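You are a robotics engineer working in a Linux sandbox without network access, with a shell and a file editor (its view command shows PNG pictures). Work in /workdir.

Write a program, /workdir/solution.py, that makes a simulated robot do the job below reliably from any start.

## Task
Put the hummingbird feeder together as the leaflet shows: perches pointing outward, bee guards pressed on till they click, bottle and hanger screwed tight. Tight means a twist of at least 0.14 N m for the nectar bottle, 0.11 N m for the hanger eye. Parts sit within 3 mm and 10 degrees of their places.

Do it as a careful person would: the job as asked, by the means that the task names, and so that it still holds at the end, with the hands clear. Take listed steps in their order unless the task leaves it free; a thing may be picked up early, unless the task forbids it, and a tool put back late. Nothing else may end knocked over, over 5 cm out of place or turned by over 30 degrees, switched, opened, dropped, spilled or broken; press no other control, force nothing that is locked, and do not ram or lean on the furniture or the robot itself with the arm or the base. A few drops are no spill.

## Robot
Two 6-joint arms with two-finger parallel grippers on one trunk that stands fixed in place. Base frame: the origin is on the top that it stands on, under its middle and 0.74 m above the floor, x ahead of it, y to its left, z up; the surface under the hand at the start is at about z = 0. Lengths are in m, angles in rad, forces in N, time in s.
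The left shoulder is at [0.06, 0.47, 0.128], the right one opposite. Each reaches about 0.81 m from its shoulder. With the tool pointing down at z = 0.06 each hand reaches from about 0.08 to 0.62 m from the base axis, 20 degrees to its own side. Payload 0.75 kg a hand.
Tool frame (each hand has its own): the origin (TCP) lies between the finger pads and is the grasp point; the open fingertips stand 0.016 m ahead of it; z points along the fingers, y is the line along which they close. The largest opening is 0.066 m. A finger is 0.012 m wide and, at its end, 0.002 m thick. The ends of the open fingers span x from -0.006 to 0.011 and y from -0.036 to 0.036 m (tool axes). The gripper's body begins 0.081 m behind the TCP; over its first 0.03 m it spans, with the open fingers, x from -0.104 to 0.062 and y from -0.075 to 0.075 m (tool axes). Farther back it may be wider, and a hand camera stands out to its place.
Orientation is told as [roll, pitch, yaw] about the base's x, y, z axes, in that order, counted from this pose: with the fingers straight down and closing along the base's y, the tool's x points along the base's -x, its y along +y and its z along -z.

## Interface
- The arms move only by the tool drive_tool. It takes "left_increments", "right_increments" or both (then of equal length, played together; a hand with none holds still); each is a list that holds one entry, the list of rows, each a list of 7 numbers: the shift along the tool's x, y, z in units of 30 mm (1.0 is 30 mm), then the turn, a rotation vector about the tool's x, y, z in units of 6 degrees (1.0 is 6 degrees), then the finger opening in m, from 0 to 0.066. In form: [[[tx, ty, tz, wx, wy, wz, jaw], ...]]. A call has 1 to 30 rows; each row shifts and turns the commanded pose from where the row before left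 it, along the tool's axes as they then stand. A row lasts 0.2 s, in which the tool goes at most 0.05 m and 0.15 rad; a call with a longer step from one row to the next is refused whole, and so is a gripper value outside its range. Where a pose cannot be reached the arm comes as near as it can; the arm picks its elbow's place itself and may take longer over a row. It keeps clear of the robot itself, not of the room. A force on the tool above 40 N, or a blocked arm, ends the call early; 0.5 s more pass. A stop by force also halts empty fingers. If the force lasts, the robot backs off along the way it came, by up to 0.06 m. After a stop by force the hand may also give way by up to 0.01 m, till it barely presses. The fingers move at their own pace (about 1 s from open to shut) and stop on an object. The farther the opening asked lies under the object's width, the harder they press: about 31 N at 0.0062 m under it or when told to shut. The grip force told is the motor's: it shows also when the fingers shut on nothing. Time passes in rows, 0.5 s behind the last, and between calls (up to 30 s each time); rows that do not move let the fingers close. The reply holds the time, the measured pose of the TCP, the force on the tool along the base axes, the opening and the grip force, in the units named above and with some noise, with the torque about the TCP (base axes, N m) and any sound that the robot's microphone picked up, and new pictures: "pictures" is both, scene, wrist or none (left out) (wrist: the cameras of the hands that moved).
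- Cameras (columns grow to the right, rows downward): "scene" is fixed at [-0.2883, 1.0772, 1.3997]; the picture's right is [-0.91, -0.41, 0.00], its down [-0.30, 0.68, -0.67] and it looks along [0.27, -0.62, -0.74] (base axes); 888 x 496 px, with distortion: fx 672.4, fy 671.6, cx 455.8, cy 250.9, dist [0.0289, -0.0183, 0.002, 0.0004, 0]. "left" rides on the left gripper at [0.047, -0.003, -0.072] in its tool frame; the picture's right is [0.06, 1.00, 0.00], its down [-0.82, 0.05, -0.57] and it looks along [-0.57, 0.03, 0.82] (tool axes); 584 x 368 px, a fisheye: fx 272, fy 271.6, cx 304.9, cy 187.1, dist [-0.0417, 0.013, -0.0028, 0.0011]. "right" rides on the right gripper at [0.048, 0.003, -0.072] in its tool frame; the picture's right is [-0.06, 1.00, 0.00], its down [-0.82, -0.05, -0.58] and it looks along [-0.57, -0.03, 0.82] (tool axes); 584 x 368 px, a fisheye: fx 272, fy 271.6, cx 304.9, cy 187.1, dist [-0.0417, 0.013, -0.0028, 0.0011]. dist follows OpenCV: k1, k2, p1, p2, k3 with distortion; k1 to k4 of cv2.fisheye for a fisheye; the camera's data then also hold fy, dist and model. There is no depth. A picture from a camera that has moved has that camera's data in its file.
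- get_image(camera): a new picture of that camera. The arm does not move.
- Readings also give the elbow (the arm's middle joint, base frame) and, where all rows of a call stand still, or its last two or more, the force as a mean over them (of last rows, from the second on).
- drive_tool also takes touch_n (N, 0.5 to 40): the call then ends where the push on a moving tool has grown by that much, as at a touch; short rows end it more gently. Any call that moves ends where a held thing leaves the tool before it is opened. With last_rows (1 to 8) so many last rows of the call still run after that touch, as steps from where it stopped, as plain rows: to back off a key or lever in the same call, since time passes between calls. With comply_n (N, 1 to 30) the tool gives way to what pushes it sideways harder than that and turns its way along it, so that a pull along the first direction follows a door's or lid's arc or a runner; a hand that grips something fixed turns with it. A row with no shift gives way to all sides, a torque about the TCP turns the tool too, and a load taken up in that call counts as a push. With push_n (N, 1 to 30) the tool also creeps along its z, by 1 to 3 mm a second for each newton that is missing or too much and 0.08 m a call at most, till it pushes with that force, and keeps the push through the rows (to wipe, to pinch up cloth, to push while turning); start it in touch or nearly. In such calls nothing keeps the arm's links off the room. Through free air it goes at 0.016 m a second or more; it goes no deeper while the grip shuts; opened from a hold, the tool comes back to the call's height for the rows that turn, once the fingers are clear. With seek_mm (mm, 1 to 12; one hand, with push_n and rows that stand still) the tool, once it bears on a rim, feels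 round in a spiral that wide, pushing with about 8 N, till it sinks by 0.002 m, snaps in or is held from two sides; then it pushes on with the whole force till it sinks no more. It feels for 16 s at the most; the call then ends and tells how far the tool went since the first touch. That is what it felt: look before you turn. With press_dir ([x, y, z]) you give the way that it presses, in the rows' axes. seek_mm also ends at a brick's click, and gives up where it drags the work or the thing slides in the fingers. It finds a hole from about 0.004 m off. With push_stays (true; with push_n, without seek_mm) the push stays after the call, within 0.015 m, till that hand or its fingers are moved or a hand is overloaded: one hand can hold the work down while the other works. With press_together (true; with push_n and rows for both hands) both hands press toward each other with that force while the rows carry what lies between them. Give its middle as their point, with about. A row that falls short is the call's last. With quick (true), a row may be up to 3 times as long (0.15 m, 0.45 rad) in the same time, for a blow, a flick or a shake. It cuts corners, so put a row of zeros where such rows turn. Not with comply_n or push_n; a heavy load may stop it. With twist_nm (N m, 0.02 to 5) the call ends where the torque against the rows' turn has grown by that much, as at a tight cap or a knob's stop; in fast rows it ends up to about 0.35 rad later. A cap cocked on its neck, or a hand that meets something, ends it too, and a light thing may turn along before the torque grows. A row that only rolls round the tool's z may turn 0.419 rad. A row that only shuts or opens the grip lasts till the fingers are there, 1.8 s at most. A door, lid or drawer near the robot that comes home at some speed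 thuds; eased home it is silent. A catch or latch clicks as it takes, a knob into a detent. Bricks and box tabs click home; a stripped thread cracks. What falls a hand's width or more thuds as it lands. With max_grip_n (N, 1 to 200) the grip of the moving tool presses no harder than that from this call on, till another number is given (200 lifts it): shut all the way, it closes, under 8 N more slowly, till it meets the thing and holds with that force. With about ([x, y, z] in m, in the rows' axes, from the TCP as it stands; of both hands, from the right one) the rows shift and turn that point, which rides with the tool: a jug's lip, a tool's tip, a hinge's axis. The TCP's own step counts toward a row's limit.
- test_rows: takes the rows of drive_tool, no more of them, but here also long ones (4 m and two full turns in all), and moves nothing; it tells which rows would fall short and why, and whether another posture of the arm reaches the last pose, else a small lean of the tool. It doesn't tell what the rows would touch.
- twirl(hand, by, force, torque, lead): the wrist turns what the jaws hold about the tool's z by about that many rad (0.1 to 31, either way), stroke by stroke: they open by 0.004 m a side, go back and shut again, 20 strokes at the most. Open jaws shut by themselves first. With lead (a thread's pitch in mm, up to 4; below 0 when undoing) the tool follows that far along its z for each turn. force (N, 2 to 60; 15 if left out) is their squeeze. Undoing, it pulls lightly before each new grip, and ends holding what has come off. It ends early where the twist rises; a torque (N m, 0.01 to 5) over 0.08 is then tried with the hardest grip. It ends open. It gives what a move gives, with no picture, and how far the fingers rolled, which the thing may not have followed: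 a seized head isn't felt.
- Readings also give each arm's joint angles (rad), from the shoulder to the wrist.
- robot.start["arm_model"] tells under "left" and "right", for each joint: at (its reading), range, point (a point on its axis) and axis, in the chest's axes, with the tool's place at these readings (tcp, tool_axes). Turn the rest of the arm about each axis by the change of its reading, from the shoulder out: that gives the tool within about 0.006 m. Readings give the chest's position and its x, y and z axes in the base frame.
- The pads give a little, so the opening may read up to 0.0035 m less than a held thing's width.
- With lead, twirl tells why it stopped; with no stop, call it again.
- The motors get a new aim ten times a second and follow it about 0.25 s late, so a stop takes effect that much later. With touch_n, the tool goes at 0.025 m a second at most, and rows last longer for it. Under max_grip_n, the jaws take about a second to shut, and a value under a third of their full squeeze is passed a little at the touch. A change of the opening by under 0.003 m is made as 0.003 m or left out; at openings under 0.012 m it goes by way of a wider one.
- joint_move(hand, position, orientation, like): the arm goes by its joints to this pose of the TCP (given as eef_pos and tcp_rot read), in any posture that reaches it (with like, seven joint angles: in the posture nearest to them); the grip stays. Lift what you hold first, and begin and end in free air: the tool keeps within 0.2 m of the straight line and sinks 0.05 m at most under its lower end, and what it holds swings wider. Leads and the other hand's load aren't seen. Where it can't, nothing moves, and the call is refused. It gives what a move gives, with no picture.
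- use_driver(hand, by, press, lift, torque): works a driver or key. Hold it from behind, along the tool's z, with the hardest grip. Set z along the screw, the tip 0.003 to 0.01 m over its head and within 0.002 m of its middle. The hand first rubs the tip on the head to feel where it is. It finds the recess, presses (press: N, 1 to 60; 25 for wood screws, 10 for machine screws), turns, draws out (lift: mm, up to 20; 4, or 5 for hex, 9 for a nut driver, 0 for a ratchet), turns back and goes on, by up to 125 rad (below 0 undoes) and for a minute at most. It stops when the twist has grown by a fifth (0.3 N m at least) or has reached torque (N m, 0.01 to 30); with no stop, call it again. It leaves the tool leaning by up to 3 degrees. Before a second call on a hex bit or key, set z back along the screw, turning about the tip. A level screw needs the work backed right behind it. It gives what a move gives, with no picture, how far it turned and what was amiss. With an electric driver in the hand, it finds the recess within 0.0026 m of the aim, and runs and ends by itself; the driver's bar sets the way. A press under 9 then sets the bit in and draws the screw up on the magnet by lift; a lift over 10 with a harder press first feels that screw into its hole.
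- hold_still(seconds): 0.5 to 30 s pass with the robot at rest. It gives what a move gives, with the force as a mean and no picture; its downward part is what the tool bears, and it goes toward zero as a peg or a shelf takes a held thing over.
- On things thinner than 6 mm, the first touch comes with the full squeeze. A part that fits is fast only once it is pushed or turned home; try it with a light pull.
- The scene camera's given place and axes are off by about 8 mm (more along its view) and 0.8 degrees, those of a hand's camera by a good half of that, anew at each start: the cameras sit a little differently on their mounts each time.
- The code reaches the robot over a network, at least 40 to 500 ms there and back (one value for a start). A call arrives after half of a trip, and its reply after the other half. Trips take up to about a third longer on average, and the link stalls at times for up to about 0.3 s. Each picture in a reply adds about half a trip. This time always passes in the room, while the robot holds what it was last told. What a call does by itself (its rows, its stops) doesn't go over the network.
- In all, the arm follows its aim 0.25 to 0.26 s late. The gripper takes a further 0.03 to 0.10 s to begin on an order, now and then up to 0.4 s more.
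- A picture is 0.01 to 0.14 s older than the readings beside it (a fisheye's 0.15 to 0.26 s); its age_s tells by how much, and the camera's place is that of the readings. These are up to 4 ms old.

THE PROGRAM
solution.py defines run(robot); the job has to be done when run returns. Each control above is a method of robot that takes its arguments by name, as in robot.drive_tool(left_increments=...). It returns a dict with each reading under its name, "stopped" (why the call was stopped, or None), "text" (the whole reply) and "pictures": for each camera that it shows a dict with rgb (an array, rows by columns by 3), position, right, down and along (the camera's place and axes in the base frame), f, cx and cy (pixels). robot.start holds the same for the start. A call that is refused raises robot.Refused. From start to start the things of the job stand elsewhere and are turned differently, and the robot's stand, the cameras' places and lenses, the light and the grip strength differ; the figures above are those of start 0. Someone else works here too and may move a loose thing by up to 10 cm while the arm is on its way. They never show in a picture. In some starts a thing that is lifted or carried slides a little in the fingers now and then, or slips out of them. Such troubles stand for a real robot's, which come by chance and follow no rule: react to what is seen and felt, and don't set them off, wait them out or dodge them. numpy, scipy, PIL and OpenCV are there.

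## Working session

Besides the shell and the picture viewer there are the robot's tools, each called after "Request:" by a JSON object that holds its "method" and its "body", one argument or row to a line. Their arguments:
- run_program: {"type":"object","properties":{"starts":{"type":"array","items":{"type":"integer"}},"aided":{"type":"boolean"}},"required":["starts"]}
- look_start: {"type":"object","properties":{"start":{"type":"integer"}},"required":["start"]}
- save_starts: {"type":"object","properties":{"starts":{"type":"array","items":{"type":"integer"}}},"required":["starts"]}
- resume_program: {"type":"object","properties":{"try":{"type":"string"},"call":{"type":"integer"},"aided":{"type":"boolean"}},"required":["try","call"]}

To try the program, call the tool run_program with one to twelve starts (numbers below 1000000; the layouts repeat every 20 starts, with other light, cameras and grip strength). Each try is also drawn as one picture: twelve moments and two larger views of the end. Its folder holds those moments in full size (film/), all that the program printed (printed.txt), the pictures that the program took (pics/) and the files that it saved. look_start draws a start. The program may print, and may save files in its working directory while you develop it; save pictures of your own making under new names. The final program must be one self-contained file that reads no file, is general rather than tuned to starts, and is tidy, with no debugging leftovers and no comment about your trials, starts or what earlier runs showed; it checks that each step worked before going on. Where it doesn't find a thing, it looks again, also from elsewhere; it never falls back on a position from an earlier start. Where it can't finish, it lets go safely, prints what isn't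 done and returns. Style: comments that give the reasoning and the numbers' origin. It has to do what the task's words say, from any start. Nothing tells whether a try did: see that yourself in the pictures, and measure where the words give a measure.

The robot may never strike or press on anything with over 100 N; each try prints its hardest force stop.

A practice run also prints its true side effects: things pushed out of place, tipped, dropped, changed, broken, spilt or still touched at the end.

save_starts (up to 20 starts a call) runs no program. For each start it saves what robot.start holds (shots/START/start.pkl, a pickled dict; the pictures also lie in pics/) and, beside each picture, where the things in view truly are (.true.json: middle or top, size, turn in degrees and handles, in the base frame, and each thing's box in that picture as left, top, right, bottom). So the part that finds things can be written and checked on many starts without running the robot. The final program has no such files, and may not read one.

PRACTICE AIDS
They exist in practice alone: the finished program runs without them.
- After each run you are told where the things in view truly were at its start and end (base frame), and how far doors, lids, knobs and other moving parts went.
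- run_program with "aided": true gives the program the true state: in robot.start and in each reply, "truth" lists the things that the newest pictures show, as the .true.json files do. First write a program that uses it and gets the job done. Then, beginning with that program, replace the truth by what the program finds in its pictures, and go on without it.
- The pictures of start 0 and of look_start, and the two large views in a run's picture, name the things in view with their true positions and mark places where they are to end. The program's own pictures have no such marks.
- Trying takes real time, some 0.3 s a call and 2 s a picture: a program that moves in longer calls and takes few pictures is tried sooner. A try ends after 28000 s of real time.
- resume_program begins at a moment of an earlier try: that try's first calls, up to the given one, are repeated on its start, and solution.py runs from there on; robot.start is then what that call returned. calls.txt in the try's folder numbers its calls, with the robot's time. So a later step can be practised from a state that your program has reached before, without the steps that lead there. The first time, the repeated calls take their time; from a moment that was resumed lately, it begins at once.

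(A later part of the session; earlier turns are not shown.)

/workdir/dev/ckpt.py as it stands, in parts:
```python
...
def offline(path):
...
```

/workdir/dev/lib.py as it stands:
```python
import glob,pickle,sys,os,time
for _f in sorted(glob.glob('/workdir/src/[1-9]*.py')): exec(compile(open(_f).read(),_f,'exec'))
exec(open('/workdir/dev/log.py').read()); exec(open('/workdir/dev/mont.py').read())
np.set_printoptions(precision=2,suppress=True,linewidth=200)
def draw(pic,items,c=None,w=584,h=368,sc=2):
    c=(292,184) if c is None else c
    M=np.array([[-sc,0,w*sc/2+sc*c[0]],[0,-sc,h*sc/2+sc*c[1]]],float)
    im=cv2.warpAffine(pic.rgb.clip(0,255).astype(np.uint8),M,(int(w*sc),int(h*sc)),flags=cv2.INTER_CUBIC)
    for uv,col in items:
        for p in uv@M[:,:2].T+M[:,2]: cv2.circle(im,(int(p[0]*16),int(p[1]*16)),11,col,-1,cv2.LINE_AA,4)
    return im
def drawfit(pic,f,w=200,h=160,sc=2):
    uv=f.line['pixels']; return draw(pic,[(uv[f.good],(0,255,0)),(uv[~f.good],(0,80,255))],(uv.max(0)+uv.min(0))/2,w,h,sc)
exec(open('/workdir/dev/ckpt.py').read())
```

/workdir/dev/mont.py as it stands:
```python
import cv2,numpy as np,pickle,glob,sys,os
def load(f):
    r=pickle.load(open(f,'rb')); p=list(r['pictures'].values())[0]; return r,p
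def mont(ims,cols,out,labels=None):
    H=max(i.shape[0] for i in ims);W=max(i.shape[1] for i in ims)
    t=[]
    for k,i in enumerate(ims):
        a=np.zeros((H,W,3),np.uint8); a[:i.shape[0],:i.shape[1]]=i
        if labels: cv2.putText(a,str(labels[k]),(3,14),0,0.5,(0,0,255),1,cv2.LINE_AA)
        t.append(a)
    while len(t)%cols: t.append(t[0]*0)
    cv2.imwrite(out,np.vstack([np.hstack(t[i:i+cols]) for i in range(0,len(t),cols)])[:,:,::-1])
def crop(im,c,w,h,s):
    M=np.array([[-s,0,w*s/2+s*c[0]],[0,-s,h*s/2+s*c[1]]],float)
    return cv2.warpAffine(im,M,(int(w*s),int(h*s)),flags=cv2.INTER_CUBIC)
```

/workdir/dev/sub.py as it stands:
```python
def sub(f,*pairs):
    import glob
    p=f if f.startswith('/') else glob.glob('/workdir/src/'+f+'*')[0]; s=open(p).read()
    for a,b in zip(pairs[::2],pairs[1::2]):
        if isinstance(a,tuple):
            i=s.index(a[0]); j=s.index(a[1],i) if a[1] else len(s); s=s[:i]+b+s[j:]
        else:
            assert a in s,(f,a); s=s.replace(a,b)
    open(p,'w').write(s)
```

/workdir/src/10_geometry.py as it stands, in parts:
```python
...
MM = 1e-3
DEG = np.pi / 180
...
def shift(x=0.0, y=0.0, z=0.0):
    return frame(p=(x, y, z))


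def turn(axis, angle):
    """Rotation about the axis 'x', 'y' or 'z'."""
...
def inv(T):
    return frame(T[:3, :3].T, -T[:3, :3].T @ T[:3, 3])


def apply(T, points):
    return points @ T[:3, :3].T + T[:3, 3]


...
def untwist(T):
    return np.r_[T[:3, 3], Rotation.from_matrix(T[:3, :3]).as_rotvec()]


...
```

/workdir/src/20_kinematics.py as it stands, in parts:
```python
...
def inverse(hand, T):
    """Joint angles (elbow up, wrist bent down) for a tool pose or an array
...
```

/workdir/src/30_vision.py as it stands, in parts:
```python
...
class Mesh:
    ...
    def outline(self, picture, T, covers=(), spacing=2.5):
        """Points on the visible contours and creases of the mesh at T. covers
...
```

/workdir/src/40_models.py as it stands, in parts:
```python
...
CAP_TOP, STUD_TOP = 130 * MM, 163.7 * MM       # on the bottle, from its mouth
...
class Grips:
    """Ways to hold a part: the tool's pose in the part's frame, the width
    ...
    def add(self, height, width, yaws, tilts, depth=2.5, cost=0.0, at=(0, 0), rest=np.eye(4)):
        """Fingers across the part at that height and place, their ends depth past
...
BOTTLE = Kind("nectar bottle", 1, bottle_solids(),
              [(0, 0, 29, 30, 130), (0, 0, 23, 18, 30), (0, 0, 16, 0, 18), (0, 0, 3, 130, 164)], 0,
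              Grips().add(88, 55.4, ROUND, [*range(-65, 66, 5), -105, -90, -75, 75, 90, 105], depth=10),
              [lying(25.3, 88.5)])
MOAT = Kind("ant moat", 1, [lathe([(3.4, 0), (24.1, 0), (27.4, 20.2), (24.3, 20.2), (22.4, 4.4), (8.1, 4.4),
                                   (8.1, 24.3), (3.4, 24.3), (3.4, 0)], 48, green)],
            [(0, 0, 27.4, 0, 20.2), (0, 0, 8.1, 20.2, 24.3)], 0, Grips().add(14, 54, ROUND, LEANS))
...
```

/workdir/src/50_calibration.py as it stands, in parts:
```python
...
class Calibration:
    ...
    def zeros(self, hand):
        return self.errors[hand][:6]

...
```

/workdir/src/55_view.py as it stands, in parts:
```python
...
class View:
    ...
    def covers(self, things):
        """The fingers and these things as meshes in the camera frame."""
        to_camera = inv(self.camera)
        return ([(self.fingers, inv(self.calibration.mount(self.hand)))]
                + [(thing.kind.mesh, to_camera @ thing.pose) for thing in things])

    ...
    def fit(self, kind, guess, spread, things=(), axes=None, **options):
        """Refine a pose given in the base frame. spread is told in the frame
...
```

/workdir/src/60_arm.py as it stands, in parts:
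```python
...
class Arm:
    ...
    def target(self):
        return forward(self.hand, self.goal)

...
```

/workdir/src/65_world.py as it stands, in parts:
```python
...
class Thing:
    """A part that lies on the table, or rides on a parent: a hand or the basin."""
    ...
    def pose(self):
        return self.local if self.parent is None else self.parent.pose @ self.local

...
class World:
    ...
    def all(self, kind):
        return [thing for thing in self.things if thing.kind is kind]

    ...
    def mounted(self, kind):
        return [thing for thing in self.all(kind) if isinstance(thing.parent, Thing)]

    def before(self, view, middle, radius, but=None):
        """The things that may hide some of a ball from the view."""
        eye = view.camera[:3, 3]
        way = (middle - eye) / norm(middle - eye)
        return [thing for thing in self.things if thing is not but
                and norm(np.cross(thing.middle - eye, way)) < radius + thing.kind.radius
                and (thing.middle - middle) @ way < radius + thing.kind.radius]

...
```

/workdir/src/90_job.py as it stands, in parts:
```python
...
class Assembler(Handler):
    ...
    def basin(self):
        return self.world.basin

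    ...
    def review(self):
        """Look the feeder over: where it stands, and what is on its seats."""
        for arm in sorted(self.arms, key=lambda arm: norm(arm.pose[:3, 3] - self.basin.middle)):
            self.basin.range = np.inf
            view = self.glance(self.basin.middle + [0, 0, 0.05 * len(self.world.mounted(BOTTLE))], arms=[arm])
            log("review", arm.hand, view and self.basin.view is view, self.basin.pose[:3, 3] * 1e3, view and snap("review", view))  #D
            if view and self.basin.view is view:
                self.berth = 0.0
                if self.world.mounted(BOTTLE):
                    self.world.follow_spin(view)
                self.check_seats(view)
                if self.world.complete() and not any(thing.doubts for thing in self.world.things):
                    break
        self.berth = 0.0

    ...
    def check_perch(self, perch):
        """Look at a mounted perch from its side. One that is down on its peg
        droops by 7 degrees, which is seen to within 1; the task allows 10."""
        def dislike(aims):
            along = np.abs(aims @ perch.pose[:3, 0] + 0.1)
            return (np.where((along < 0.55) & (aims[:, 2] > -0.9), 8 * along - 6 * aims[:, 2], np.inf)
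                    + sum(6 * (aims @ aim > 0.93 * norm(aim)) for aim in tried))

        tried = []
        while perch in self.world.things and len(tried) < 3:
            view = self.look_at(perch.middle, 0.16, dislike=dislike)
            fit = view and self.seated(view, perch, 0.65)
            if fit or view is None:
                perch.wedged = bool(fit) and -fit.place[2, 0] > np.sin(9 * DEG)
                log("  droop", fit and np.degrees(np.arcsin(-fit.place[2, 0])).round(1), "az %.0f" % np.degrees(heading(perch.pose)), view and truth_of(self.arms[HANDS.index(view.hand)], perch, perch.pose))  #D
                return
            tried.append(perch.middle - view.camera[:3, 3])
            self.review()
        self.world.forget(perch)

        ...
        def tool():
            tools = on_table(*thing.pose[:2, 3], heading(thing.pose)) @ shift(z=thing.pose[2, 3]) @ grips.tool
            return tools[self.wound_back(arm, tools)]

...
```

```bash
cd /workdir; grep -v "JUMP\|joint" runs/033_start49/log.txt | sed 's/p([^)]* 11 y[^)]* t7)//g' | cut -c1-130
```

```text
STEP press_perch 2078.1
     c941 drive 2082.9 [182.  75.  64.] b(200 -6 23 y-166 t0)    p(177 84 13 y104 t11)
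  see basin share 0.78 0.62 n 82 tries 3 z 0.1 tilt [-7. -6.] d [ 0.4 -0.  -0.1] 1
     c942 drive 2085.0 [180.  75.  62.] b(200 -6 23 y-166 t0)    p(177 84 13 y104 t11)
     c943 drive 2087.5 [182.  76.  43.] b(200 -6 23 y-166 t0)    p(177 84 13 y104 t11)
     c944 drive 2089.5 [182.  76.  35.] b(200 -6 23 y-166 t0)    p(177 83 12 y105 t0)
     c945 drive 2091.0 [182.  76.  35.] b(200 -6 23 y-166 t0)    p(177 83 12 y105 t0)
  press 4 [-0.088 -0.79   1.954] [1.2, -1.8, 10.9]
     c946 drive 2092.4 [181.  76.  35.] b(200 -6 23 y-166 t0)    p(177 83 12 y105 t0)
     c947 drive 2094.3 [180.  77.  63.] b(200 -6 23 y-166 t0)    
SAVED s947_press_perch 2094.3
STEP press_perch 2094.3
     c949 drive 2099.0 [269. 500. 238.] b(200 -6 23 y-166 t0)    
     c951 drive 2106.7 [198.  -7. 256.] b(200 -6 23 y-166 t0)    
  see hanger eye share 0.74 0.56 n 53 tries 6 z 186.3 tilt [-6.  0.] d [-1.  -1.2  0.2] 2
     c952 drive 2109.9 [198.  -8. 222.] b(200 -6 23 y-166 t0)    
  see hanger eye share 0.69 0.72 n 66 tries 6 z 186.2 tilt [-5.  4.] d [-0.6 -1.  -0.1] 3
     c953 drive 2112.7 [198.  -8. 219.] b(200 -6 23 y-166 t0)    
     c954 drive 2114.6 [198.  -8. 218.] b(200 -6 23 y-166 t0)    
  regrip 0.0058 32.7 [ 0.94   0.323 31.872]
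     c955 drive 2116.8 [195. -10. 219.] b(197 -9 23 y137 t0)  p(265 -72 12 y-43 t7) p(134 -76 12 y-133 t7) 
     c956 drive 2119.1 [195.  -9. 219.] b(197 -8 23 y80 t0)    
     c957 drive 2121.3 [195.  -9. 218.] b(196 -8 23 y23 t0)    
     c958 drive 2123.2 [196.  -9. 219.] b(196 -8 23 y23 t0)    
     c960 drive 2128.5 [183. -56. 192.] b(196 -8 23 y23 t0)    
review right True [193.888  -7.996   0.29 ] 4
  seated perch share 0.77 0.89 n 57 [-0.826  1.43  -0.535] [-0.   1.4  1.1] 5
  seated perch share 0.73 0.87 n 46 [-0.947  2.    -0.228] [0.6 0.9 0.5] 6
     c962 drive 2136.5 [271.  23.  62.] b(196 -8 23 y23 t0)    
  see basin share 0.80 0.55 n 105 tries 1 z -1.4 tilt [ 7. -2.] d [ 0.2 -1.  -1.7] 7
     c963 drive 2138.2 [270.  23.  61.] b(196 -8 23 y23 t0)    
     c964 drive 2140.7 [272.  19.  37.] b(196 -8 23 y23 t0)    
     c965 drive 2143.1 [273.  21.  39.] b(196 -8 23 y23 t0)    
     c966 drive 2145.2 [273.  23.  35.] b(196 -8 23 y23 t0) p(281 28 12 y23 t0)   
     c967 drive 2146.6 [273.  23.  35.] b(196 -8 23 y23 t0) p(281 28 12 y23 t0)   
  press 4 [0.087 1.57  4.109] [-1.0, -1.5, 8.3]
     c968 drive 2148.1 [273.  22.  35.] b(196 -8 23 y23 t0) p(281 28 12 y23 t0)   
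     c969 drive 2149.7 [273.  21.  61.] b(196 -8 23 y23 t0) p(281 27 11 y23 t6)   
SAVED s969_press_perch 2149.7
STEP inspect 2149.7
     c971 drive 2153.9 [243. -51. 254.] b(196 -8 23 y23 t0) p(281 27 11 y23 t6)   
review right True [195.278  -8.462   2.483] 8
  seated perch share 0.91 0.44 n 41 [-0.892  1.086 -1.63 ] [ 0.7  0.9 -0.2] 9
  seated perch share 0.92 0.75 n 54 [-0.654  0.717 -1.059] [0.1 2.7 0.2] 10
  seated perch share 0.90 0.70 n 44 [-0.804 -0.105 -0.974] [1.2 0.4 0.9] 11
     c973 drive 2164.8 [ 129. -120.  119.] b(196 -8 23 y23 t0) p(281 27 11 y23 t6)   
     c974 drive 2165.9 [ 129. -120.  119.] b(196 -8 23 y23 t0) p(281 27 11 y23 t6)   
  seated perch share 0.81 0.73 n 62 [-0.845  0.711 -2.059] [0.1 2.2 0.1] 12
  droop 9.2 az -158 TRUE d [ 1. -2. -2.] tilt 7/0
     c976 drive 2170.6 [ 270. -496.  238.] b(196 -8 23 y23 t0) p(281 27 11 y23 t6)   
     c978 drive 2177.5 [194. 100.  82.] b(196 -8 23 y23 t0) p(281 27 11 y23 t6)   
  seated perch share 0.81 0.82 n 87 [ 0.948 -0.266 -1.913] [-1.3 -0.  -0.1] 13
  droop 7.0 az 112 TRUE d [-0. -0. -2.] tilt 7/0
     c980 drive 2183.6 [268. 499. 238.] b(196 -8 23 y23 t0) p(281 27 11 y23 t6)   
     c982 drive 2188.7 [ 137. -147.   89.] b(196 -8 23 y23 t0) p(281 27 11 y23 t6)   
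  seated perch share 0.88 0.67 n 59 [-1.221  0.024 -2.181] [-1.6  0.9  0.9] 14
  droop 7.9 az -68 TRUE d [ 3.  1. -2.] tilt 7/0
     c984 drive 2193.1 [ 269. -501.  240.] b(196 -8 23 y23 t0) p(281 27 11 y23 t6)   
     c986 drive 2198.6 [274.  71.  82.] b(196 -8 23 y23 t0) p(281 27 11 y23 t6)   
  seated perch share 0.90 0.70 n 94 [-0.417  0.317 -1.937] [-0.1 -0.3  0.1] 15
  droop 6.7 az 22 TRUE d [ 0.  1. -2.] tilt 6/0
SAVED s986_inspect 2198.6
STEP press_perch 2198.6
     c988 drive 2203.4 [268. 502. 240.] b(196 -8 23 y23 t0) p(281 27 11 y23 t6)   
     c990 drive 2211.0 [192.  -7. 261.] b(196 -8 23 y23 t0) p(281 27 11 y23 t6)   
     c991 drive 2211.9 [192.  -7. 261.] b(196 -8 23 y23 t0) p(281 27 11 y23 t6)   
  see hanger eye share 0.65 0.65 n 39 tries 6 z 186.3 tilt [ 2. -4.] d [ 0.2 -1.1 -2.4] 16
     c992 drive 2214.8 [193.  -8. 225.] b(196 -8 23 y23 t0) p(281 27 11 y23 t6)   
  see hanger eye share 0.79 0.59 n 72 tries 1 z 186.2 tilt [2. 6.] d [-0.4 -0.6 -0. ] 17
     c993 drive 2217.4 [193. -10. 220.] b(196 -8 23 y23 t0) p(281 27 11 y23 t6)   
     c994 drive 2219.9 [195. -10. 220.] b(196 -8 23 y23 t0) p(281 27 11 y23 t6)   
     c995 drive 2222.3 [195. -10. 220.] b(196 -8 23 y23 t0) p(281 27 11 y23 t6)   
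     c996 drive 2224.2 [193. -10. 220.] b(196 -8 23 y24 t0)    
  regrip 0.0056 32.7 [ 1.346  1.024 33.511]
     c997 drive 2226.7 [192. -12. 220.] b(195 -11 23 y-34 t0)    
     c998 drive 2229.2 [192. -12. 219.] b(193 -11 23 y-94 t0)    
     c999 drive 2231.7 [192. -11. 219.] b(193 -10 23 y-154 t0)    
     c1000 drive 2233.4 [193. -12. 219.] b(193 -10 23 y-154 t0)    
     c1002 drive 2238.6 [181. -57. 195.] b(193 -10 23 y-154 t0)    
review right True [190.552 -11.199  -0.103] 18
  seated perch share 0.75 0.87 n 49 [-0.587 -0.028 -1.607] [ 0.3  1.  -0.7] 19
  seated perch share 0.78 0.90 n 54 [-1.058 -0.153  0.936] [2.  1.5 1. ] 20
     c1004 drive 2247.1 [261.  25.  63.] b(193 -10 23 y-154 t0)    
     c1005 drive 2248.2 [261.  25.  63.] b(193 -10 23 y-154 t0)    
  see basin share 0.74 0.61 n 93 tries 8 z -0.8 tilt [-17.   3.] d [ 0.1 -0.1 -0.7] 21
     c1006 drive 2251.2 [262.  25.  62.] b(193 -10 23 y-154 t0)    
     c1007 drive 2253.6 [267.  23.  41.] b(193 -10 23 y-154 t0)    
     c1008 drive 2255.7 [266.  23.  35.] b(193 -10 23 y-154 t0)  p(276 31 12 y27 t0)  
     c1009 drive 2257.1 [266.  23.  35.] b(193 -10 23 y-154 t0)  p(276 31 12 y27 t0)  
  press 4 [-0.933 -0.212  3.568] [0.5, -1.6, 10.0]
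     c1010 drive 2258.6 [266.  23.  35.] b(193 -10 23 y-154 t0)  p(276 32 12 y27 t0)  
     c1011 drive 2260.4 [267.  22.  59.] b(193 -10 23 y-154 t0)  p(276 31 11 y27 t6)  
SAVED s1011_press_perch 2260.4
STEP inspect 2260.4
     c1013 drive 2264.4 [248. -43. 255.] b(193 -10 23 y-154 t0)  p(276 31 11 y27 t6)  
review right True [191.711 -10.752   3.932] 22
  seated perch share 0.85 0.71 n 47 [-0.818  0.017 -0.971] [0.2 2.1 0.7] 23
  seated perch share 0.86 0.85 n 49 [-0.612  0.96  -1.577] [-0.1  3.3  0.3] 24
  seated perch share 0.79 0.50 n 34 [-1.052  1.148 -2.181] [0.2 1.7 0.8] 25
     c1015 drive 2269.4 [ 267. -498.  243.] b(193 -10 23 y-154 t0)  p(276 31 11 y27 t6)  
     c1017 drive 2275.0 [258.  70.  80.] b(193 -10 23 y-154 t0)  p(276 31 11 y27 t6)  
  seated perch share 0.45 0.43 n 40 [ 0.462 -1.691 -3.729] [-3.4 -8.3  0. ] 26
  seated perch share 0.46 0.50 n 49 [ 1.196 -0.52  -1.443] [7.5 0.  2.7] 27
  seated perch share 0.48 0.16 n 50 [ 1.49  -0.038 -0.731] [ 7.5 -6.4  4.2] 28
     c1019 drive 2278.8 [185.  47. 202.] b(193 -10 23 y-154 t0)  p(276 31 11 y27 t6)  
review left True [191.906  -9.51   -0.173] 29
  seated perch share 0.85 0.88 n 57 [-0.565 -0.354  0.203] [ 0.3 -0.2  0.5] 30
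  seated perch share 0.94 0.67 n 47 [-0.303  0.44  -0.467] [-0.8  1.  -0. ] 31
     c1021 drive 2283.8 [269. 500. 239.] b(193 -10 23 y-154 t0)  p(276 31 11 y27 t6)  
     c1023 drive 2289.9 [323. -62.  85.] b(193 -10 23 y-154 t0)  p(276 31 11 y27 t6)  
  seated perch share 0.86 0.75 n 63 [-1.258 -0.136  0.993] [-1.9 -0.8 -0.2] 32
  droop 6.5 az 26 TRUE d [1. 1. 1.] tilt 6/0
     c1025 drive 2295.0 [309. -73. 117.] b(193 -10 23 y-154 t0)  p(276 31 11 y27 t6)  
  seated perch share 0.84 0.90 n 68 [ 1.302 -0.153 -0.016] [ 2.8 -0.1  0.3] 33
  droop 6.9 az -64 TRUE d [2. 1. 1.] tilt 7/0
     c1027 drive 2301.9 [ 270. -499.  243.] b(193 -10 23 y-154 t0)  p(276 31 11 y27 t6)  
     c1029 drive 2308.7 [245. 135.  95.] b(193 -10 23 y-154 t0)  p(276 31 11 y27 t6)  
  seated perch share 0.82 0.73 n 58 [-0.171  0.481  1.003] [-2.1  0.3  0.2] 34
  droop 7.3 az 116 TRUE d [-0. -2.  1.] tilt 7/0
     c1031 drive 2314.5 [269. 499. 236.] b(193 -10 23 y-154 t0)  p(276 31 11 y27 t6)  
     c1033 drive 2320.1 [ 127. -128.  116.] b(193 -10 23 y-154 t0)  p(276 31 11 y27 t6)  
  seated perch share 0.77 0.71 n 62 [-0.934  1.122  0.624] [0.9 1.5 0.1] 35
  droop 8.2 az -154 TRUE d [ 2. -2.  0.] tilt 7/0
SAVED s1033_inspect 2320.1
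     c1035 drive 2324.8 [ 268. -500.  239.] b(193 -10 23 y-154 t0)  p(276 31 11 y27 t6)  
```

```bash
cd /workdir && python3 - <<'EOF'
exec(open('/workdir/dev/sub.py').read())
sub('90', '''                    break
        self.berth = 0.0
''', '''                    break
        self.berth, self.basin.local = 0.0, self.basin.levelled
''', "(aims[:, 2] > -0.9), 8 * along - 6 * aims[:, 2]", "(aims[:, 2] > -0.9), 8 * along - 10 * aims[:, 2]",
"np.sin(9 * DEG)", "np.sin(9.4 * DEG)")
EOF
for r in 48 49 55 56 45; do echo == $r; awk '/STEP add_moat/{f=1} f&&/STEP add_eye/{exit} f' runs/029_start$r/log.txt | grep -v JUMP | cut -c1-170 | head -32; done
```

```text
== 48
STEP add_moat 1254.0
hover ant moat right cost 0.2 q [ 1.32  0.03  2.08 -0.    1.03 -0.25] True 111
  at grip share 0.82 off [-0.109  0.174 -0.415] lag [ 0.625 -0.039 -0.301] z 0.2 112
  grip 0.0526 28.9
  held bare stays 0.83 -> 0.83 share 0.79 0.89 n 120   d [-0.1 -0.3  0. ] [ 0.1 -0.2 -0.1] TRUE d [-7. -0. -0.] tilt 0/0 113
TROUBLE the right arm cannot reach there 1276.6
SAVED t541 1276.6
  held bare stays 0.82 -> 0.82 share 0.79 0.90 n 120   d [-0.  0.  0.] [ 0.  -0.   0.1] TRUE d [-6. -1.  0.] tilt 0/0 114
  put [-1.295  0.381 -0.151]
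  left at True [-1.259  0.613  0.236] 115
review right True [200.19   -8.544   0.537] 116
  seated perch share 0.94 0.38 n 44 [-1.694 -1.156 -0.835] [ 1.5 -0.3  0. ] 117
  seated perch share 0.92 0.94 n 45 [-0.256 -0.003 -0.52 ] [-0.2  6.8 -0.4] 118
  seated perch share 0.89 0.78 n 42 [-0.505 -0.597 -0.693] [ 0.7  6.7 -0.1] 119
  seated perch share 0.86 0.75 n 43 [-1.547  0.502 -0.667] [-1.1 -1.5 -1.2] 120
STEP add_moat 1308.6
hover ant moat right cost 0.3 q [1.31 0.01 2.1  0.   1.03 1.84] True 121
  at grip share 0.83 off [ 0.223 -0.48   0.049] lag [0.677 0.466 0.34 ] z 0.4 122
  grip 0.0524 29.1
  held bare stays 0.55 -> 0.85 share 0.80 0.93 n 118   d [ 0.2 -0.2  0.4] [ 0.1 -0.  -0.2] TRUE d [-6.  1. -0.] tilt 0/0 123
  see nectar bottle share 0.87 0.68 n 82 tries 1 z 32.1 tilt [-4. -1.] d [ 1.  -0.5  0.3] 124
  held stays 0.86 TRUE d [-4. -2.  0.] tilt 0/0
  line up [ 25.581 -15.872  49.606]
  held stays 0.87 TRUE d [-4. -1.  1.] tilt 1/0
  line up [ 0.001 -0.591 39.225]
  down [-0.149 -0.611 28.779] [5.0, 12.2, 4.6]
  down [-0.899  0.233 -0.355] [4.6, 12.2, 4.1]
  see basin share 0.96 0.70 n 96 tries 1 z 0.6 tilt [2. 3.] d [-0.6 -0.9  0.6] 125
  seated ant moat share 0.98 0.91 n 126 [-0.559  0.793 -0.853] [-0.1  0.1  0.2] 126
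SAVED s569_add_moat 1352.2
== 49
STEP add_moat 1418.5
hover ant moat right cost 0.2 q [ 1.33  0.01  2.1   0.    1.03 -0.23] True 131
  at grip share 0.93 off [0.502 0.821 0.143] lag [0.624 0.624 0.113] z -0.9 132
  grip 0.0516 32.6
  held bare stays 0.78 -> 0.92 share 0.92 0.90 n 141   d [ 0.4  0.2 -0.1] [-0.1  0.1 -0.2] TRUE d [3. 1. 0.] tilt 0/0 133
TROUBLE the right arm cannot reach there 1438.1
SAVED t635 1438.1
  held bare stays 0.91 -> 0.90 share 0.92 0.91 n 143   d [-0.  0.  0.] [-0.  -0.1 -0.3] TRUE d [2. 1. 0.] tilt 0/0 134
  put [-0.764  0.385 -0.562]
  left at True [-0.47   0.415 -0.559] 135
review right True [204.101  -9.117   2.506] 136
  seated perch share 0.88 0.75 n 29 [-1.498 -0.053 -0.779] [1.1 0.3 0.7] 137
  seated perch share 0.94 0.75 n 46 [-0.507  0.559 -1.053] [-0.3  6.9  0.4] 138
  seated perch share 0.62 0.20 n 30 [-1.396  0.312 -0.623] [-0.  -1.4 -0.2] 139
  seated perch share 0.81 0.60 n 39 [-2.153 -0.229 -1.316] [ 0.4  0.5 -0.3] 140
STEP add_moat 1466.5
hover ant moat right cost 0.3 q [1.31 0.01 2.11 0.   1.02 1.83] True 141
  at grip share 0.87 off [-0.841 -1.487  0.547] lag [-0.066  0.835 -0.151] z -1.1 142
  grip 0.0517 27.1
  held bare stays 0.82 -> 0.86 share 0.86 0.88 n 130   d [-0.2  0.1  0.1] [ 0.2 -0.1  0.1] TRUE d [2. 1. 1.] tilt 0/0 143
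  see nectar bottle share 0.90 0.64 n 72 tries 1 z 32.0 tilt [-5. -6.] d [-0.7 -0.4 -1.8] 144
  held stays 0.85 TRUE d [1. 2. 1.] tilt 0/0
  line up [ 29.554 -13.876  54.107]
  held stays 0.82 TRUE d [ 2.  2. -0.] tilt 0/0
  line up [-0.018 -0.077 39.873]
  down [-0.374 -0.629 27.074] [4.2, 11.9, 3.9]
  down [-0.298  0.163 -0.243] [4.3, 10.3, 2.9]
  see basin share 0.94 0.62 n 101 tries 1 z -0.3 tilt [-4. -3.] d [-1.   1.2 -0.3] 145
  seated ant moat share 1.00 0.90 n 147 [-0.333 -0.225 -0.599] [ 0.5  0.1 -0.7] 146
SAVED s667_add_moat 1515.7
== 55
STEP add_moat 1367.3
hover ant moat right cost 0.2 q [ 0.54  0.24  1.79  0.    1.11 -0.77] True 125
  at grip share 1.00 off [ 0.045 -0.021 -0.137] lag [-0.197  0.458  0.04 ] z 0.1 126
  grip 0.0517 27.8
  held bare stays 0.73 -> 1.00 share 1.00 0.84 n 178   d [-0.1 -0.2  0.5] [-0.1  0.   0.2] TRUE d [ 4.  1. -0.] tilt 0/1 127
TROUBLE the right arm cannot reach there 1398.8
SAVED t613 1398.8
  held bare stays 1.00 -> 0.99 share 1.00 0.84 n 180   d [0. 0. 0.] [ 0.  -0.   0.4] TRUE d [ 3.  1. -0.] tilt 0/0 128
  put [-1.045  0.833  0.06 ]
  left at True [-0.732  0.995  0.043] 129
review right True [205.776 -16.116   1.937] 130
  seated perch share 0.80 0.33 n 40 [-1.821  0.67  -0.726] [-0.5 -0.7 -1.2] 131
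  seated perch share 0.94 0.00 n 49 [-1.398 -0.102 -0.901] [-0.6  0.6 -0.1] 132
  seated perch share 0.94 0.69 n 47 [-0.55   0.601 -0.94 ] [0.3 7.2 0.1] 133
  seated perch share 0.83 0.50 n 43 [-1.937  0.008 -1.078] [-1.5 -0.2 -0.3] 134
STEP add_moat 1424.4
hover ant moat right cost 0.2 q [0.91 0.54 1.31 0.   1.3  1.43] True 135
  at grip share 1.00 off [-1.06  -0.713 -0.672] lag [-0.587  1.138  0.149] z 0.3 136
  grip 0.0536 27.6
  held bare stays 0.95 -> 0.99 share 0.99 0.92 n 191   d [ 0.  -0.2 -0.1] [-0.   0.1 -0.3] TRUE d [ 4.  1. -0.] tilt 0/0 137
  see nectar bottle share 0.92 0.41 n 46 tries 1 z 32.2 tilt [-0.  4.] d [ 0.5 -0.  -1.8] 138
  held stays 0.97 TRUE d [ 3.  1. -0.] tilt 0/0
  line up [ 27.017 -17.75   50.124]
  held stays 0.98 TRUE d [ 3.  0. -0.] tilt 0/0
  line up [ 0.129  0.487 38.095]
  down [-0.882 -0.397 26.714] [4.7, 12.7, 3.9]
  down [-0.937 -0.557 -0.148] [4.0, 11.6, 3.9]
  see basin share 0.97 0.66 n 60 tries 1 z 0.3 tilt [-2. -0.] d [ 0.8 -0.8  0.3] 139
  seated ant moat share 0.64 0.42 n 99 [ 0.306 -0.038 -3.02 ] [-2.9  5.6 -1.4] 140
SAVED s643_add_moat 1469.0
== 56
STEP add_moat 1310.7
hover ant moat right cost 0.2 q [ 0.43  0.35  1.61 -0.    1.18 -0.62] True 131
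  at grip share 0.96 off [0.613 0.347 0.03 ] lag [-0.018  0.509  0.243] z 2.7 132
  grip 0.0525 27.3
  held bare stays 0.27 -> 0.89 share 0.90 0.80 n 145   d [-0.6 -0.4 -0.4] [ 0.  -0.1 -0.2] TRUE d [ 5.  3. -3.] tilt 0/0 133
TROUBLE the right arm cannot reach there 1327.5
SAVED t620 1327.5
  held bare stays 0.90 -> 0.90 share 0.90 0.81 n 147   d [ 0. -0. -0.] [-0.   0.1  0.3] TRUE d [ 5.  2. -2.] tilt 1/0 134
  put [0.726 1.047 2.917]
  left at True [1.067 1.028 3.148] 135
review right True [204.341 -11.08    0.72 ] 136
  seated perch share 0.70 0.64 n 35 [-1.788  0.269 -1.001] [1.4 0.  1.3] 137
  seated perch share 0.87 0.62 n 41 [-0.505 -0.18  -1.293] [-0.7  5.5  0.7] 138
  seated perch share 0.84 0.69 n 49 [-0.109 -0.112 -1.012] [2.9 6.3 0.1] 139
STEP add_moat 1348.0
hover ant moat right cost 0.3 q [ 0.4   0.35  1.61 -0.    1.18  0.93] True 140
  at grip share 1.00 off [1.344 0.15  0.864] lag [ 0.988 -0.535  0.992] z 2.9 141
  grip 0.0524 27.3
  held bare stays 0.69 -> 0.99 share 0.99 0.84 n 161   d [ 0.3 -0.4 -0.3] [ 0.  -0.1  0.1] TRUE d [ 6.  3. -3.] tilt 0/1 142
  see nectar bottle share 0.77 0.48 n 49 tries 6 z 32.0 tilt [3. 2.] d [-1.5  1.  -0.8] 143
  held stays 0.95 TRUE d [ 3. -0.  1.] tilt 1/0
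  line up [ 26.789 -17.694  50.991]
  held stays 0.96 TRUE d [ 4. -1.  1.] tilt 1/0
  line up [ 0.801 -0.136 38.352]
  held stays 0.96 TRUE d [ 4. -1.  1.] tilt 1/0
  line up [-0.378 -0.245 39.258]
  down [ 0.24  -0.003 28.216] [4.4, 11.7, 3.6]
  down [-0.446  1.148  0.217] [3.7, 10.1, 5.5]
  see basin share 0.96 0.61 n 72 tries 1 z -0.7 tilt [-2. -2.] d [ 1.6 -1.2 -0.7] 144
  seated ant moat share 0.64 0.39 n 93 [ 1.613  0.302 -5.507] [ 2.1 -8.8  2.1] 145
TROUBLE the ant moat is not on its seat 1404.1
SAVED t656 1404.1
== 45
STEP add_moat 1265.1
hover ant moat right cost 1.0 q [ 0.76  0.79  0.91  0.01  1.1  -0.03] True 132
  at grip share 0.73 off [0.471 0.064 0.934] lag [-0.295  0.353  1.289] z 0.9 133
  grip 0.0532 27.0
  held bare stays 0.70 -> 0.74 share 0.65 0.85 n 110   d [ 0.  -0.2 -0.1] [-0.1 -0.1 -0.3] TRUE d [-3.  1. -1.] tilt 1/0 134
TROUBLE the nectar bottle is not to be seen 1297.0
SAVED t578 1297.0
  held bare stays 0.79 -> 0.79 share 0.64 0.95 n 109   d [ 0. -0.  0.] [ 0.1 -0.1  0.2] TRUE d [-6. -3.  1.] tilt 0/0 135
  put [0.279 0.026 0.868]
  left at True [-0.052  0.553 -0.588] 136
review right True [200.101 -11.58    2.007] 137
  seated perch share 0.66 0.89 n 33 [-1.959  0.963 -0.65 ] [ 1.  -2.4 -0.4] 138
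  seated perch share 0.93 0.75 n 43 [-1.898  0.816 -1.286] [-0.8  1.   0.9] 139
  seated perch share 0.90 0.71 n 38 [-0.324  0.873 -0.73 ] [-1.4  5.7  0.4] 140
  seated perch share 0.93 0.50 n 43 [-1.376  1.294 -0.889] [-1.  -0.1  0.5] 141
STEP add_moat 1323.0
hover ant moat left cost 0.6 q [ 1.38  0.05  2.05 -0.01  1.04  1.91] True 142
  at grip share 0.94 off [ 0.468  0.482 -0.125] lag [ 0.338 -0.464  0.136] z 0.4 143
  grip 0.0532 27.2
  held bare stays 0.75 -> 0.92 share 0.92 0.88 n 159   d [0.1 0.3 0. ] [ 0.  -0.1 -0.5] TRUE d [-3. -0. -0.] tilt 0/0 144
  see nectar bottle share 0.68 0.84 n 45 tries 6 z 32.1 tilt [ 4. -7.] d [-0.2 -1.2 -1.9] 145
  held stays 0.92 TRUE d [-4. -0. -0.] tilt 0/0
  line up [ 32.097 -17.376  50.961]
  held stays 0.91 TRUE d [-4. -1. -1.] tilt 0/0
  line up [-0.015 -0.334 38.803]
  down [ 0.19  -0.103 27.432] [4.9, -14.7, 4.4]
  down [-0.516 -0.497  0.577] [3.0, -12.1, 4.6]
  see basin share 0.96 0.75 n 80 tries 1 z 1.2 tilt [-3.  1.] d [-1.1 -1.6  1.2] 146
  seated ant moat share 0.99 0.94 n 158 [ 0.646  0.529 -0.361] [0.1 0.5 1.3] 147
SAVED s610_add_moat 1376.1
```

```bash
cd /workdir && cat src/20_kinematics.py | sed -n 35,80p; cat > dev/p5.py <<'EOF'
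exec(open('/workdir/dev/lib.py').read())
for f in ('48/t541', '49/t635', '55/t613', '56/t620', '45/t578'):
    S = offline('/workdir/runs/029_start%s.pkl' % f); a = S.arms[1]
    print(f, a.goal, a.target[:3, 3], "tool x", a.target[:3, 0], "tool z", a.target[:3, 2], "basin", S.basin.pose[:3, 3])
EOF
python3 dev/p5.py; ls runs/029_start48/pics | wc -l; grep -n " 127[0-9]\.[0-9] s" runs/029_start48/calls.txt; ls runs/029_start48/pics | awk 'NR>200 && NR<260' | tr '\n' ' '; awk '/TROUBLE the ant moat is not on/{f=1} f&&/STEP add_eye/{exit} f' runs/029_start56/log.txt | grep -v JUMP | cut -c1-170
```

```text
def inverse(hand, T):
    """Joint angles (elbow up, wrist bent down) for a tool pose or an array
    of them; NaN where it is out of reach."""
    x, y, z = np.moveaxis(T[..., :3, 3] - T[..., :3, 2] * WRIST_TO_TCP - SHOULDER[hand], -1, 0)
    upper, crank = norm(UPPER_ARM), np.arctan2(UPPER_ARM[0], UPPER_ARM[2])
    cos = (x * x + y * y + z * z - upper ** 2 - FOREARM ** 2) / (2 * upper * FOREARM)
    bend = np.arccos(np.where(np.abs(cos) <= 1, cos, np.nan))
    waist = np.arctan2(y, x)
    shoulder = (np.arctan2(np.hypot(x, y), z) - crank
                - np.arctan2(FOREARM * np.sin(bend), upper + FOREARM * cos))
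    # The rows of the tool's rotation as the forearm sees it.
    slope, turned = (shoulder + bend + crank)[..., None], waist[..., None]
    out = np.cos(turned) * T[..., 0, :3] + np.sin(turned) * T[..., 1, :3]
    across = np.cos(turned) * T[..., 1, :3] - np.sin(turned) * T[..., 0, :3]
    under = np.cos(slope) * out - np.sin(slope) * T[..., 2, :3]
    ahead = np.sin(slope) * out + np.cos(slope) * T[..., 2, :3]
    side = SIDE[hand]
    return np.stack([side * waist, shoulder, bend + crank,
                     side * np.arctan2(across[..., 2], under[..., 2]),
                     np.arccos(np.clip(ahead[..., 2], -1, 1)),
                     side * np.arctan2(ahead[..., 1], -ahead[..., 0])], -1)


def strain(q):
    """How awkward a posture is: it grows toward the limits, and is inf beyond."""
    room = np.minimum(q - JOINT_LOW, JOINT_HIGH - q)
    cost = (np.maximum(1 - room / [0.3, 0.3, 0.55, 1.6, 0.45, 0.4], 0) ** 2 @ [1, 1, 3, 2, 2, 0.5])
    return np.where((room >= 0).all(-1), cost, np.inf)


def joint_axes(hand, q):
    """A point on each joint's axis and its direction, in the base frame."""
    frames, side = links(hand, q)[:6], SIDE[hand]
    axes = [F[:3, 1] if k in (1, 2, 4) else side * F[:3, 2] for k, F in enumerate(frames)]
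    return np.array([F[:3, 3] for F in frames]), np.array(axes)


def reading(reply, hand):
    """The six joint angles; the reply's third is a place holder."""
    return np.delete(reply[hand + "_joint angles"], 2)
48/t541 [ 1.32  0.07  2.13 -0.    0.94 -0.24] [ 0.14 -0.16  0.05] tool x [-0. -1.  0.] tool z [ 0. -0. -1.] basin [ 0.2  -0.01  0.  ]
49/t635 [ 1.32  0.08  2.13  0.    0.93 -0.24] [ 0.14 -0.15  0.04] tool x [-0.01 -1.   -0.  ] tool z [ 0.  0. -1.] basin [ 0.2  -0.02  0.  ]
55/t613 [ 1.32  0.72  0.42 -0.    2.   -0.64] [0.19 0.03 0.24] tool x [ 0.38 -0.92  0.  ] tool z [ 0. -0. -1.] basin [ 0.21 -0.02  0.  ]
56/t620 [ 0.43  0.39  1.65 -0.    1.1  -0.61] [ 0.46 -0.29  0.05] tool x [-0.5  -0.87  0.  ] tool z [ 0. -0. -1.] basin [ 0.2  -0.01  0.  ]
45/t578 [ 1.28  0.55  0.68  0.06  1.58 -0.17] [0.21 0.07 0.27] tool x [-0.11 -0.93 -0.34] tool z [ 0.04  0.34 -0.94] basin [ 0.2  -0.01  0.  ]
440
543:543 1270.8 s drive_tool
544:544 1272.5 s drive_tool
545:545 1274.0 s drive_tool
546:546 1276.6 s drive_tool
547:547 1278.8 s joint_move
360_right.json 360_right.png 365_right.json 365_right.png 367_right.json 367_right.png 369_right.json 369_right.png 372_right.json 372_right.png 375_right.json 375_right.png 385_right.json 385_right.png 390_left.json 390_left.png 394_left.json 394_left.png 396_left.json 396_left.png 398_left.json 398_left.png 401_left.json 401_left.png 404_left.json 404_left.png 414_left.json 414_left.png 416_left.json 416_left.png 421_left.json 421_left.png 423_left.json 423_left.png 425_left.json 425_left.png 428_left.json 428_left.png 434_left.json 434_left.png 436_left.json 436_left.png 440_left.json 440_left.png 442_left.json 442_left.png 444_left.json 444_left.png 447_left.json 447_left.png 452_left.json 452_left.png 458_left.json 458_left.png 460_left.json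 460_left.png 464_left.json 464_left.png 466_left.json TROUBLE the ant moat is not on its seat 1404.1
SAVED t656 1404.1
review right True [203.578 -10.102   1.758] 146
  seated perch share 0.88 0.43 n 45 [-2.658  0.365 -1.802] [ 0.1 -0.3  0.2] 147
  seated perch share 0.96 0.60 n 49 [-0.106 -0.102 -0.554] [-1.2  5.9  0.4] 148
  seated perch share 0.91 0.40 n 43 [-1.267  1.054 -0.918] [-0.8 -0.1 -0.6] 149
  seated perch share 0.76 0.64 n 38 [-1.379  0.797 -1.409] [-0.7  3.2  0.2] 150
  seated ant moat share 0.72 0.62 n 74 [ 1.611  0.465 -6.788] [ -1.2 -15.1  -5.3] 151
review left True [203.839 -10.578   0.161] 152
  seated perch share 0.81 0.93 n 58 [-0.071  0.1   -0.651] [1.1 6.7 0.3] 153
  seated perch share 0.62 1.00 n 39 [-0.222  0.877  0.169] [-2.6  5.   0.2] 154
  seated ant moat share 0.73 0.92 n 86 [ 0.705  0.095 -0.327] [-0.3  0.1  2. ] 155
```

```bash
cd /workdir && sed -n '/def take_for/,/def line_up/p' src/90_job.py; grep -h "seated ant moat" runs/02[1-9]*/log.txt | cut -c1-110; cat > dev/p5.py <<'EOF'
exec(open('/workdir/dev/lib.py').read())
S = offline('/workdir/runs/029_start56/t656.pkl'); v = S.view
B = S.world.mounted(BOTTLE)[0]
m = Thing(MOAT, shift(z=CAP_TOP)); m.parent = B
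others = S.world.before(v, m.middle, MOAT.radius, m)
ims = []
for sp in (np.r_[2 * MM, 2 * MM, 3 * MM, 0.1, 0.1, 0.2], np.r_[2 * MM, 2 * MM, 3 * MM, 0.01, 0.01, 0.2], np.r_[2 * MM, 2 * MM, .3 * MM, 0.005, 0.005, 0.2]):
  for reaches in ((6, 4, 2.5, 2), (9, 6, 4, 2.5, 2), (12, 9, 6, 4, 2.5, 2)):
    f = v.fit(MOAT, m.pose, sp, others, reaches=reaches); off = inv(m.pose) @ f.place
    print("%.2f %.2f" % (f.share, f.inner), (apply(off, MOAT.middle) - MOAT.middle) * 1e3, np.degrees(untwist(off)[3:])); ims.append(drawfit(v.picture, f, 220, 200, 2))
mont(ims[:3], 3, '/workdir/pics/a.png', ['a', 'b', 'c'])
S = offline('/workdir/runs/029_start45/t578.pkl'); v = S.view; a = S.arms[1]; B = S.world.mounted(BOTTLE)[0]
for lean in range(-40, 41, 10):
    g = Grips().add(14, 54, [0], [lean]).tool[0]; a.held.local = inv(g); out = []
    for aside in (0.022, 0.034, 0.046, 0.058, 0.07):
        n = None
        for yaw in range(0, 360, 15):
            T = shift(z=STUD_TOP - CAP_TOP + 16 * MM) @ B.pose @ shift(z=CAP_TOP) @ turn("z", yaw * DEG) @ g @ shift(-aside)
            q = inverse("right", T)
            if np.isfinite(q).all():
                a.read = v.read = q - S.calibration.zeros("right")
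                others = S.world.before(v, apply(B.pose, BOTTLE.close.middle), BOTTLE.close.radius, B)
                n = len(BOTTLE.close.mesh.outline(v.picture, inv(v.camera) @ B.pose, v.covers(others))["pixels"]); break
        out.append(n)
    print(lean, out)
EOF
python3 dev/p5.py
```

```text
    def take_for(self, kind):
        """Take a part so that it can be put on a vacant seat. If it lies out of
        that hand's reach or on a wrong side, it is first laid elsewhere."""
        def plan(thing):
            return self.plan(thing, base.pose @ seats, grips=SEATS[kind].grips, lift=SEATS[kind].lift)

        base, seats = self.vacant(kind)
        for fussy in (8, 8, 14, 14, np.inf):
            if not self.search(lambda: self.world.loose(kind), self.world.lost_at):
                raise Trouble(f"a {kind.name} is not to be found")
            # The one farthest to a side goes first, as it has the least choice of seats.
            things = sorted(self.world.loose(kind), key=lambda thing: -abs(thing.middle[1]))
            for thing in things:
                move = plan(thing)
                if move and move.cost < fussy:
                    move = self.take(thing, lambda: plan(thing))
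                    return move.arm, base, seats[move.goal]
            self.lay_aside(things[self.attempt % len(things)])
        raise Trouble(f"no way to take the {kind.name}")

    def line_up(self, arm, base, seat, entry, aside=0.0):
  seated ant moat share 0.92 0.96 n 150 [-0.066 -1.119 -2.504] [0.2 0.2 0.2] 194
  seated ant moat share 0.95 0.89 n 124 [-1.127 -0.867 -2.656] [ 0.2 -0.3 -0.3] 154
  seated ant moat share 0.68 0.47 n 78 [-1.057 -0.652 -3.776] [-0.1  4.   2.3] 154
  seated ant moat share 0.99 0.96 n 159 [ 0.372  1.523 -2.626] [-1.1  0.1  0.5] 217
  seated ant moat share 0.99 0.96 n 158 [-0.043  0.146 -1.106] [ 0.1 -0.1 -0. ] 169
  seated ant moat share 0.98 0.93 n 155 [ 0.516  0.489 -2.528] [-0.5  0.2 -0.5] 236
  seated ant moat share 0.91 0.93 n 111 [ 0.442 -0.995 -2.015] [-0.   0.  -0.5] 133
  seated ant moat share 0.99 0.98 n 149 [ 0.201  1.677 -2.857] [-0.4 -0.1 -0.2] 149
  seated ant moat share 0.97 0.95 n 150 [-1.075 -0.941 -1.894] [ 0.5 -0.4 -0.2] 135
  seated ant moat share 0.99 0.99 n 162 [-0.392  0.372 -0.448] [ 0.  -0.3  1.1] 122
  seated ant moat share 0.97 0.92 n 133 [-0.516  0.797 -1.115] [-0.2 -0.6 -1.1] 141
  seated ant moat share 0.48 0.54 n 76 [ 0.259 -0.758 -3.303] [-6.4 -3.5 -3.4] 155
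  seated ant moat share 0.99 0.94 n 158 [ 0.646  0.529 -0.361] [0.1 0.5 1.3] 147
  seated ant moat share 0.96 0.90 n 147 [-0.329 -0.843 -1.482] [0.5 0.1 0. ] 113
  seated ant moat share 0.98 0.91 n 126 [-0.559  0.793 -0.853] [-0.1  0.1  0.2] 126
  seated ant moat share 1.00 0.90 n 147 [-0.333 -0.225 -0.599] [ 0.5  0.1 -0.7] 146
  seated ant moat share 0.64 0.42 n 99 [ 0.306 -0.038 -3.02 ] [-2.9  5.6 -1.4] 140
  seated ant moat share 0.64 0.39 n 93 [ 1.613  0.302 -5.507] [ 2.1 -8.8  2.1] 145
  seated ant moat share 0.72 0.62 n 74 [ 1.611  0.465 -6.788] [ -1.2 -15.1  -5.3] 151
  seated ant moat share 0.73 0.92 n 86 [ 0.705  0.095 -0.327] [-0.3  0.1  2. ] 155
  seated ant moat share 0.97 0.98 n 170 [-0.796  0.39   0.734] [ 0.1 -0.6 -0.2] 152
  seated ant moat share 0.97 0.92 n 158 [-1.055  0.881 -2.81 ] [-0.4 -0.2 -0.7] 132
  seated ant moat share 0.96 0.97 n 125 [-0.443  0.369 -2.091] [-0.   0.  -0.7] 153
  seated ant moat share 0.65 0.98 n 113 [-0.473 -0.82   0.044] [0.2 0.  0.4] 139
  seated ant moat share 0.91 0.93 n 124 [-0.606 -0.713 -1.386] [ 0.3 -0.5  0. ] 118
  seated ant moat share 0.97 0.96 n 105 [-0.444  0.633 -1.79 ] [ 0.4  0.8 -1.1] 151
  seated ant moat share 0.96 0.94 n 132 [-0.649 -0.889 -2.912] [ 0.4 -0.2  0.8] 129
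0.64 0.39 [ 0.72 -1.48 -5.44] [-7.72 -4.21  3.76]
0.62 0.40 [ 0.43 -1.66 -6.53] [-9.77 -0.97  0.74]
0.61 0.41 [ 0.24 -1.55 -7.08] [-9.12  4.5  -0.39]
0.45 0.21 [ 0.17 -1.2  -5.95] [-0.34  0.   -0.5 ]
0.51 0.26 [ 0.27 -1.1  -6.84] [-0.12  0.12  0.43]
0.51 0.28 [ 0.56 -0.63 -6.93] [-0.03  0.14 -6.05]
0.25 0.25 [-0.35  0.52  0.03] [0.02 0.04 6.78]
0.99 0.84 [ 2.83  0.78 -0.1 ] [-0.03  0.34 15.02]
0.99 0.84 [ 2.83  0.78 -0.1 ] [-0.03  0.33 14.17]
-40 [50, 0, 0, 0, 0]
-30 [83, 35, 0, 0, 0]
-20 [95, 70, 32, 0, 0]
-10 [87, 86, 52, 32, 0]
0 [90, 77, 77, 53, 33]
10 [61, 92, 83, 62, 54]
20 [33, 64, 111, 84, 58]
30 [0, 35, 88, 129, 79]
40 [0, 0, 58, 106, 115]
```

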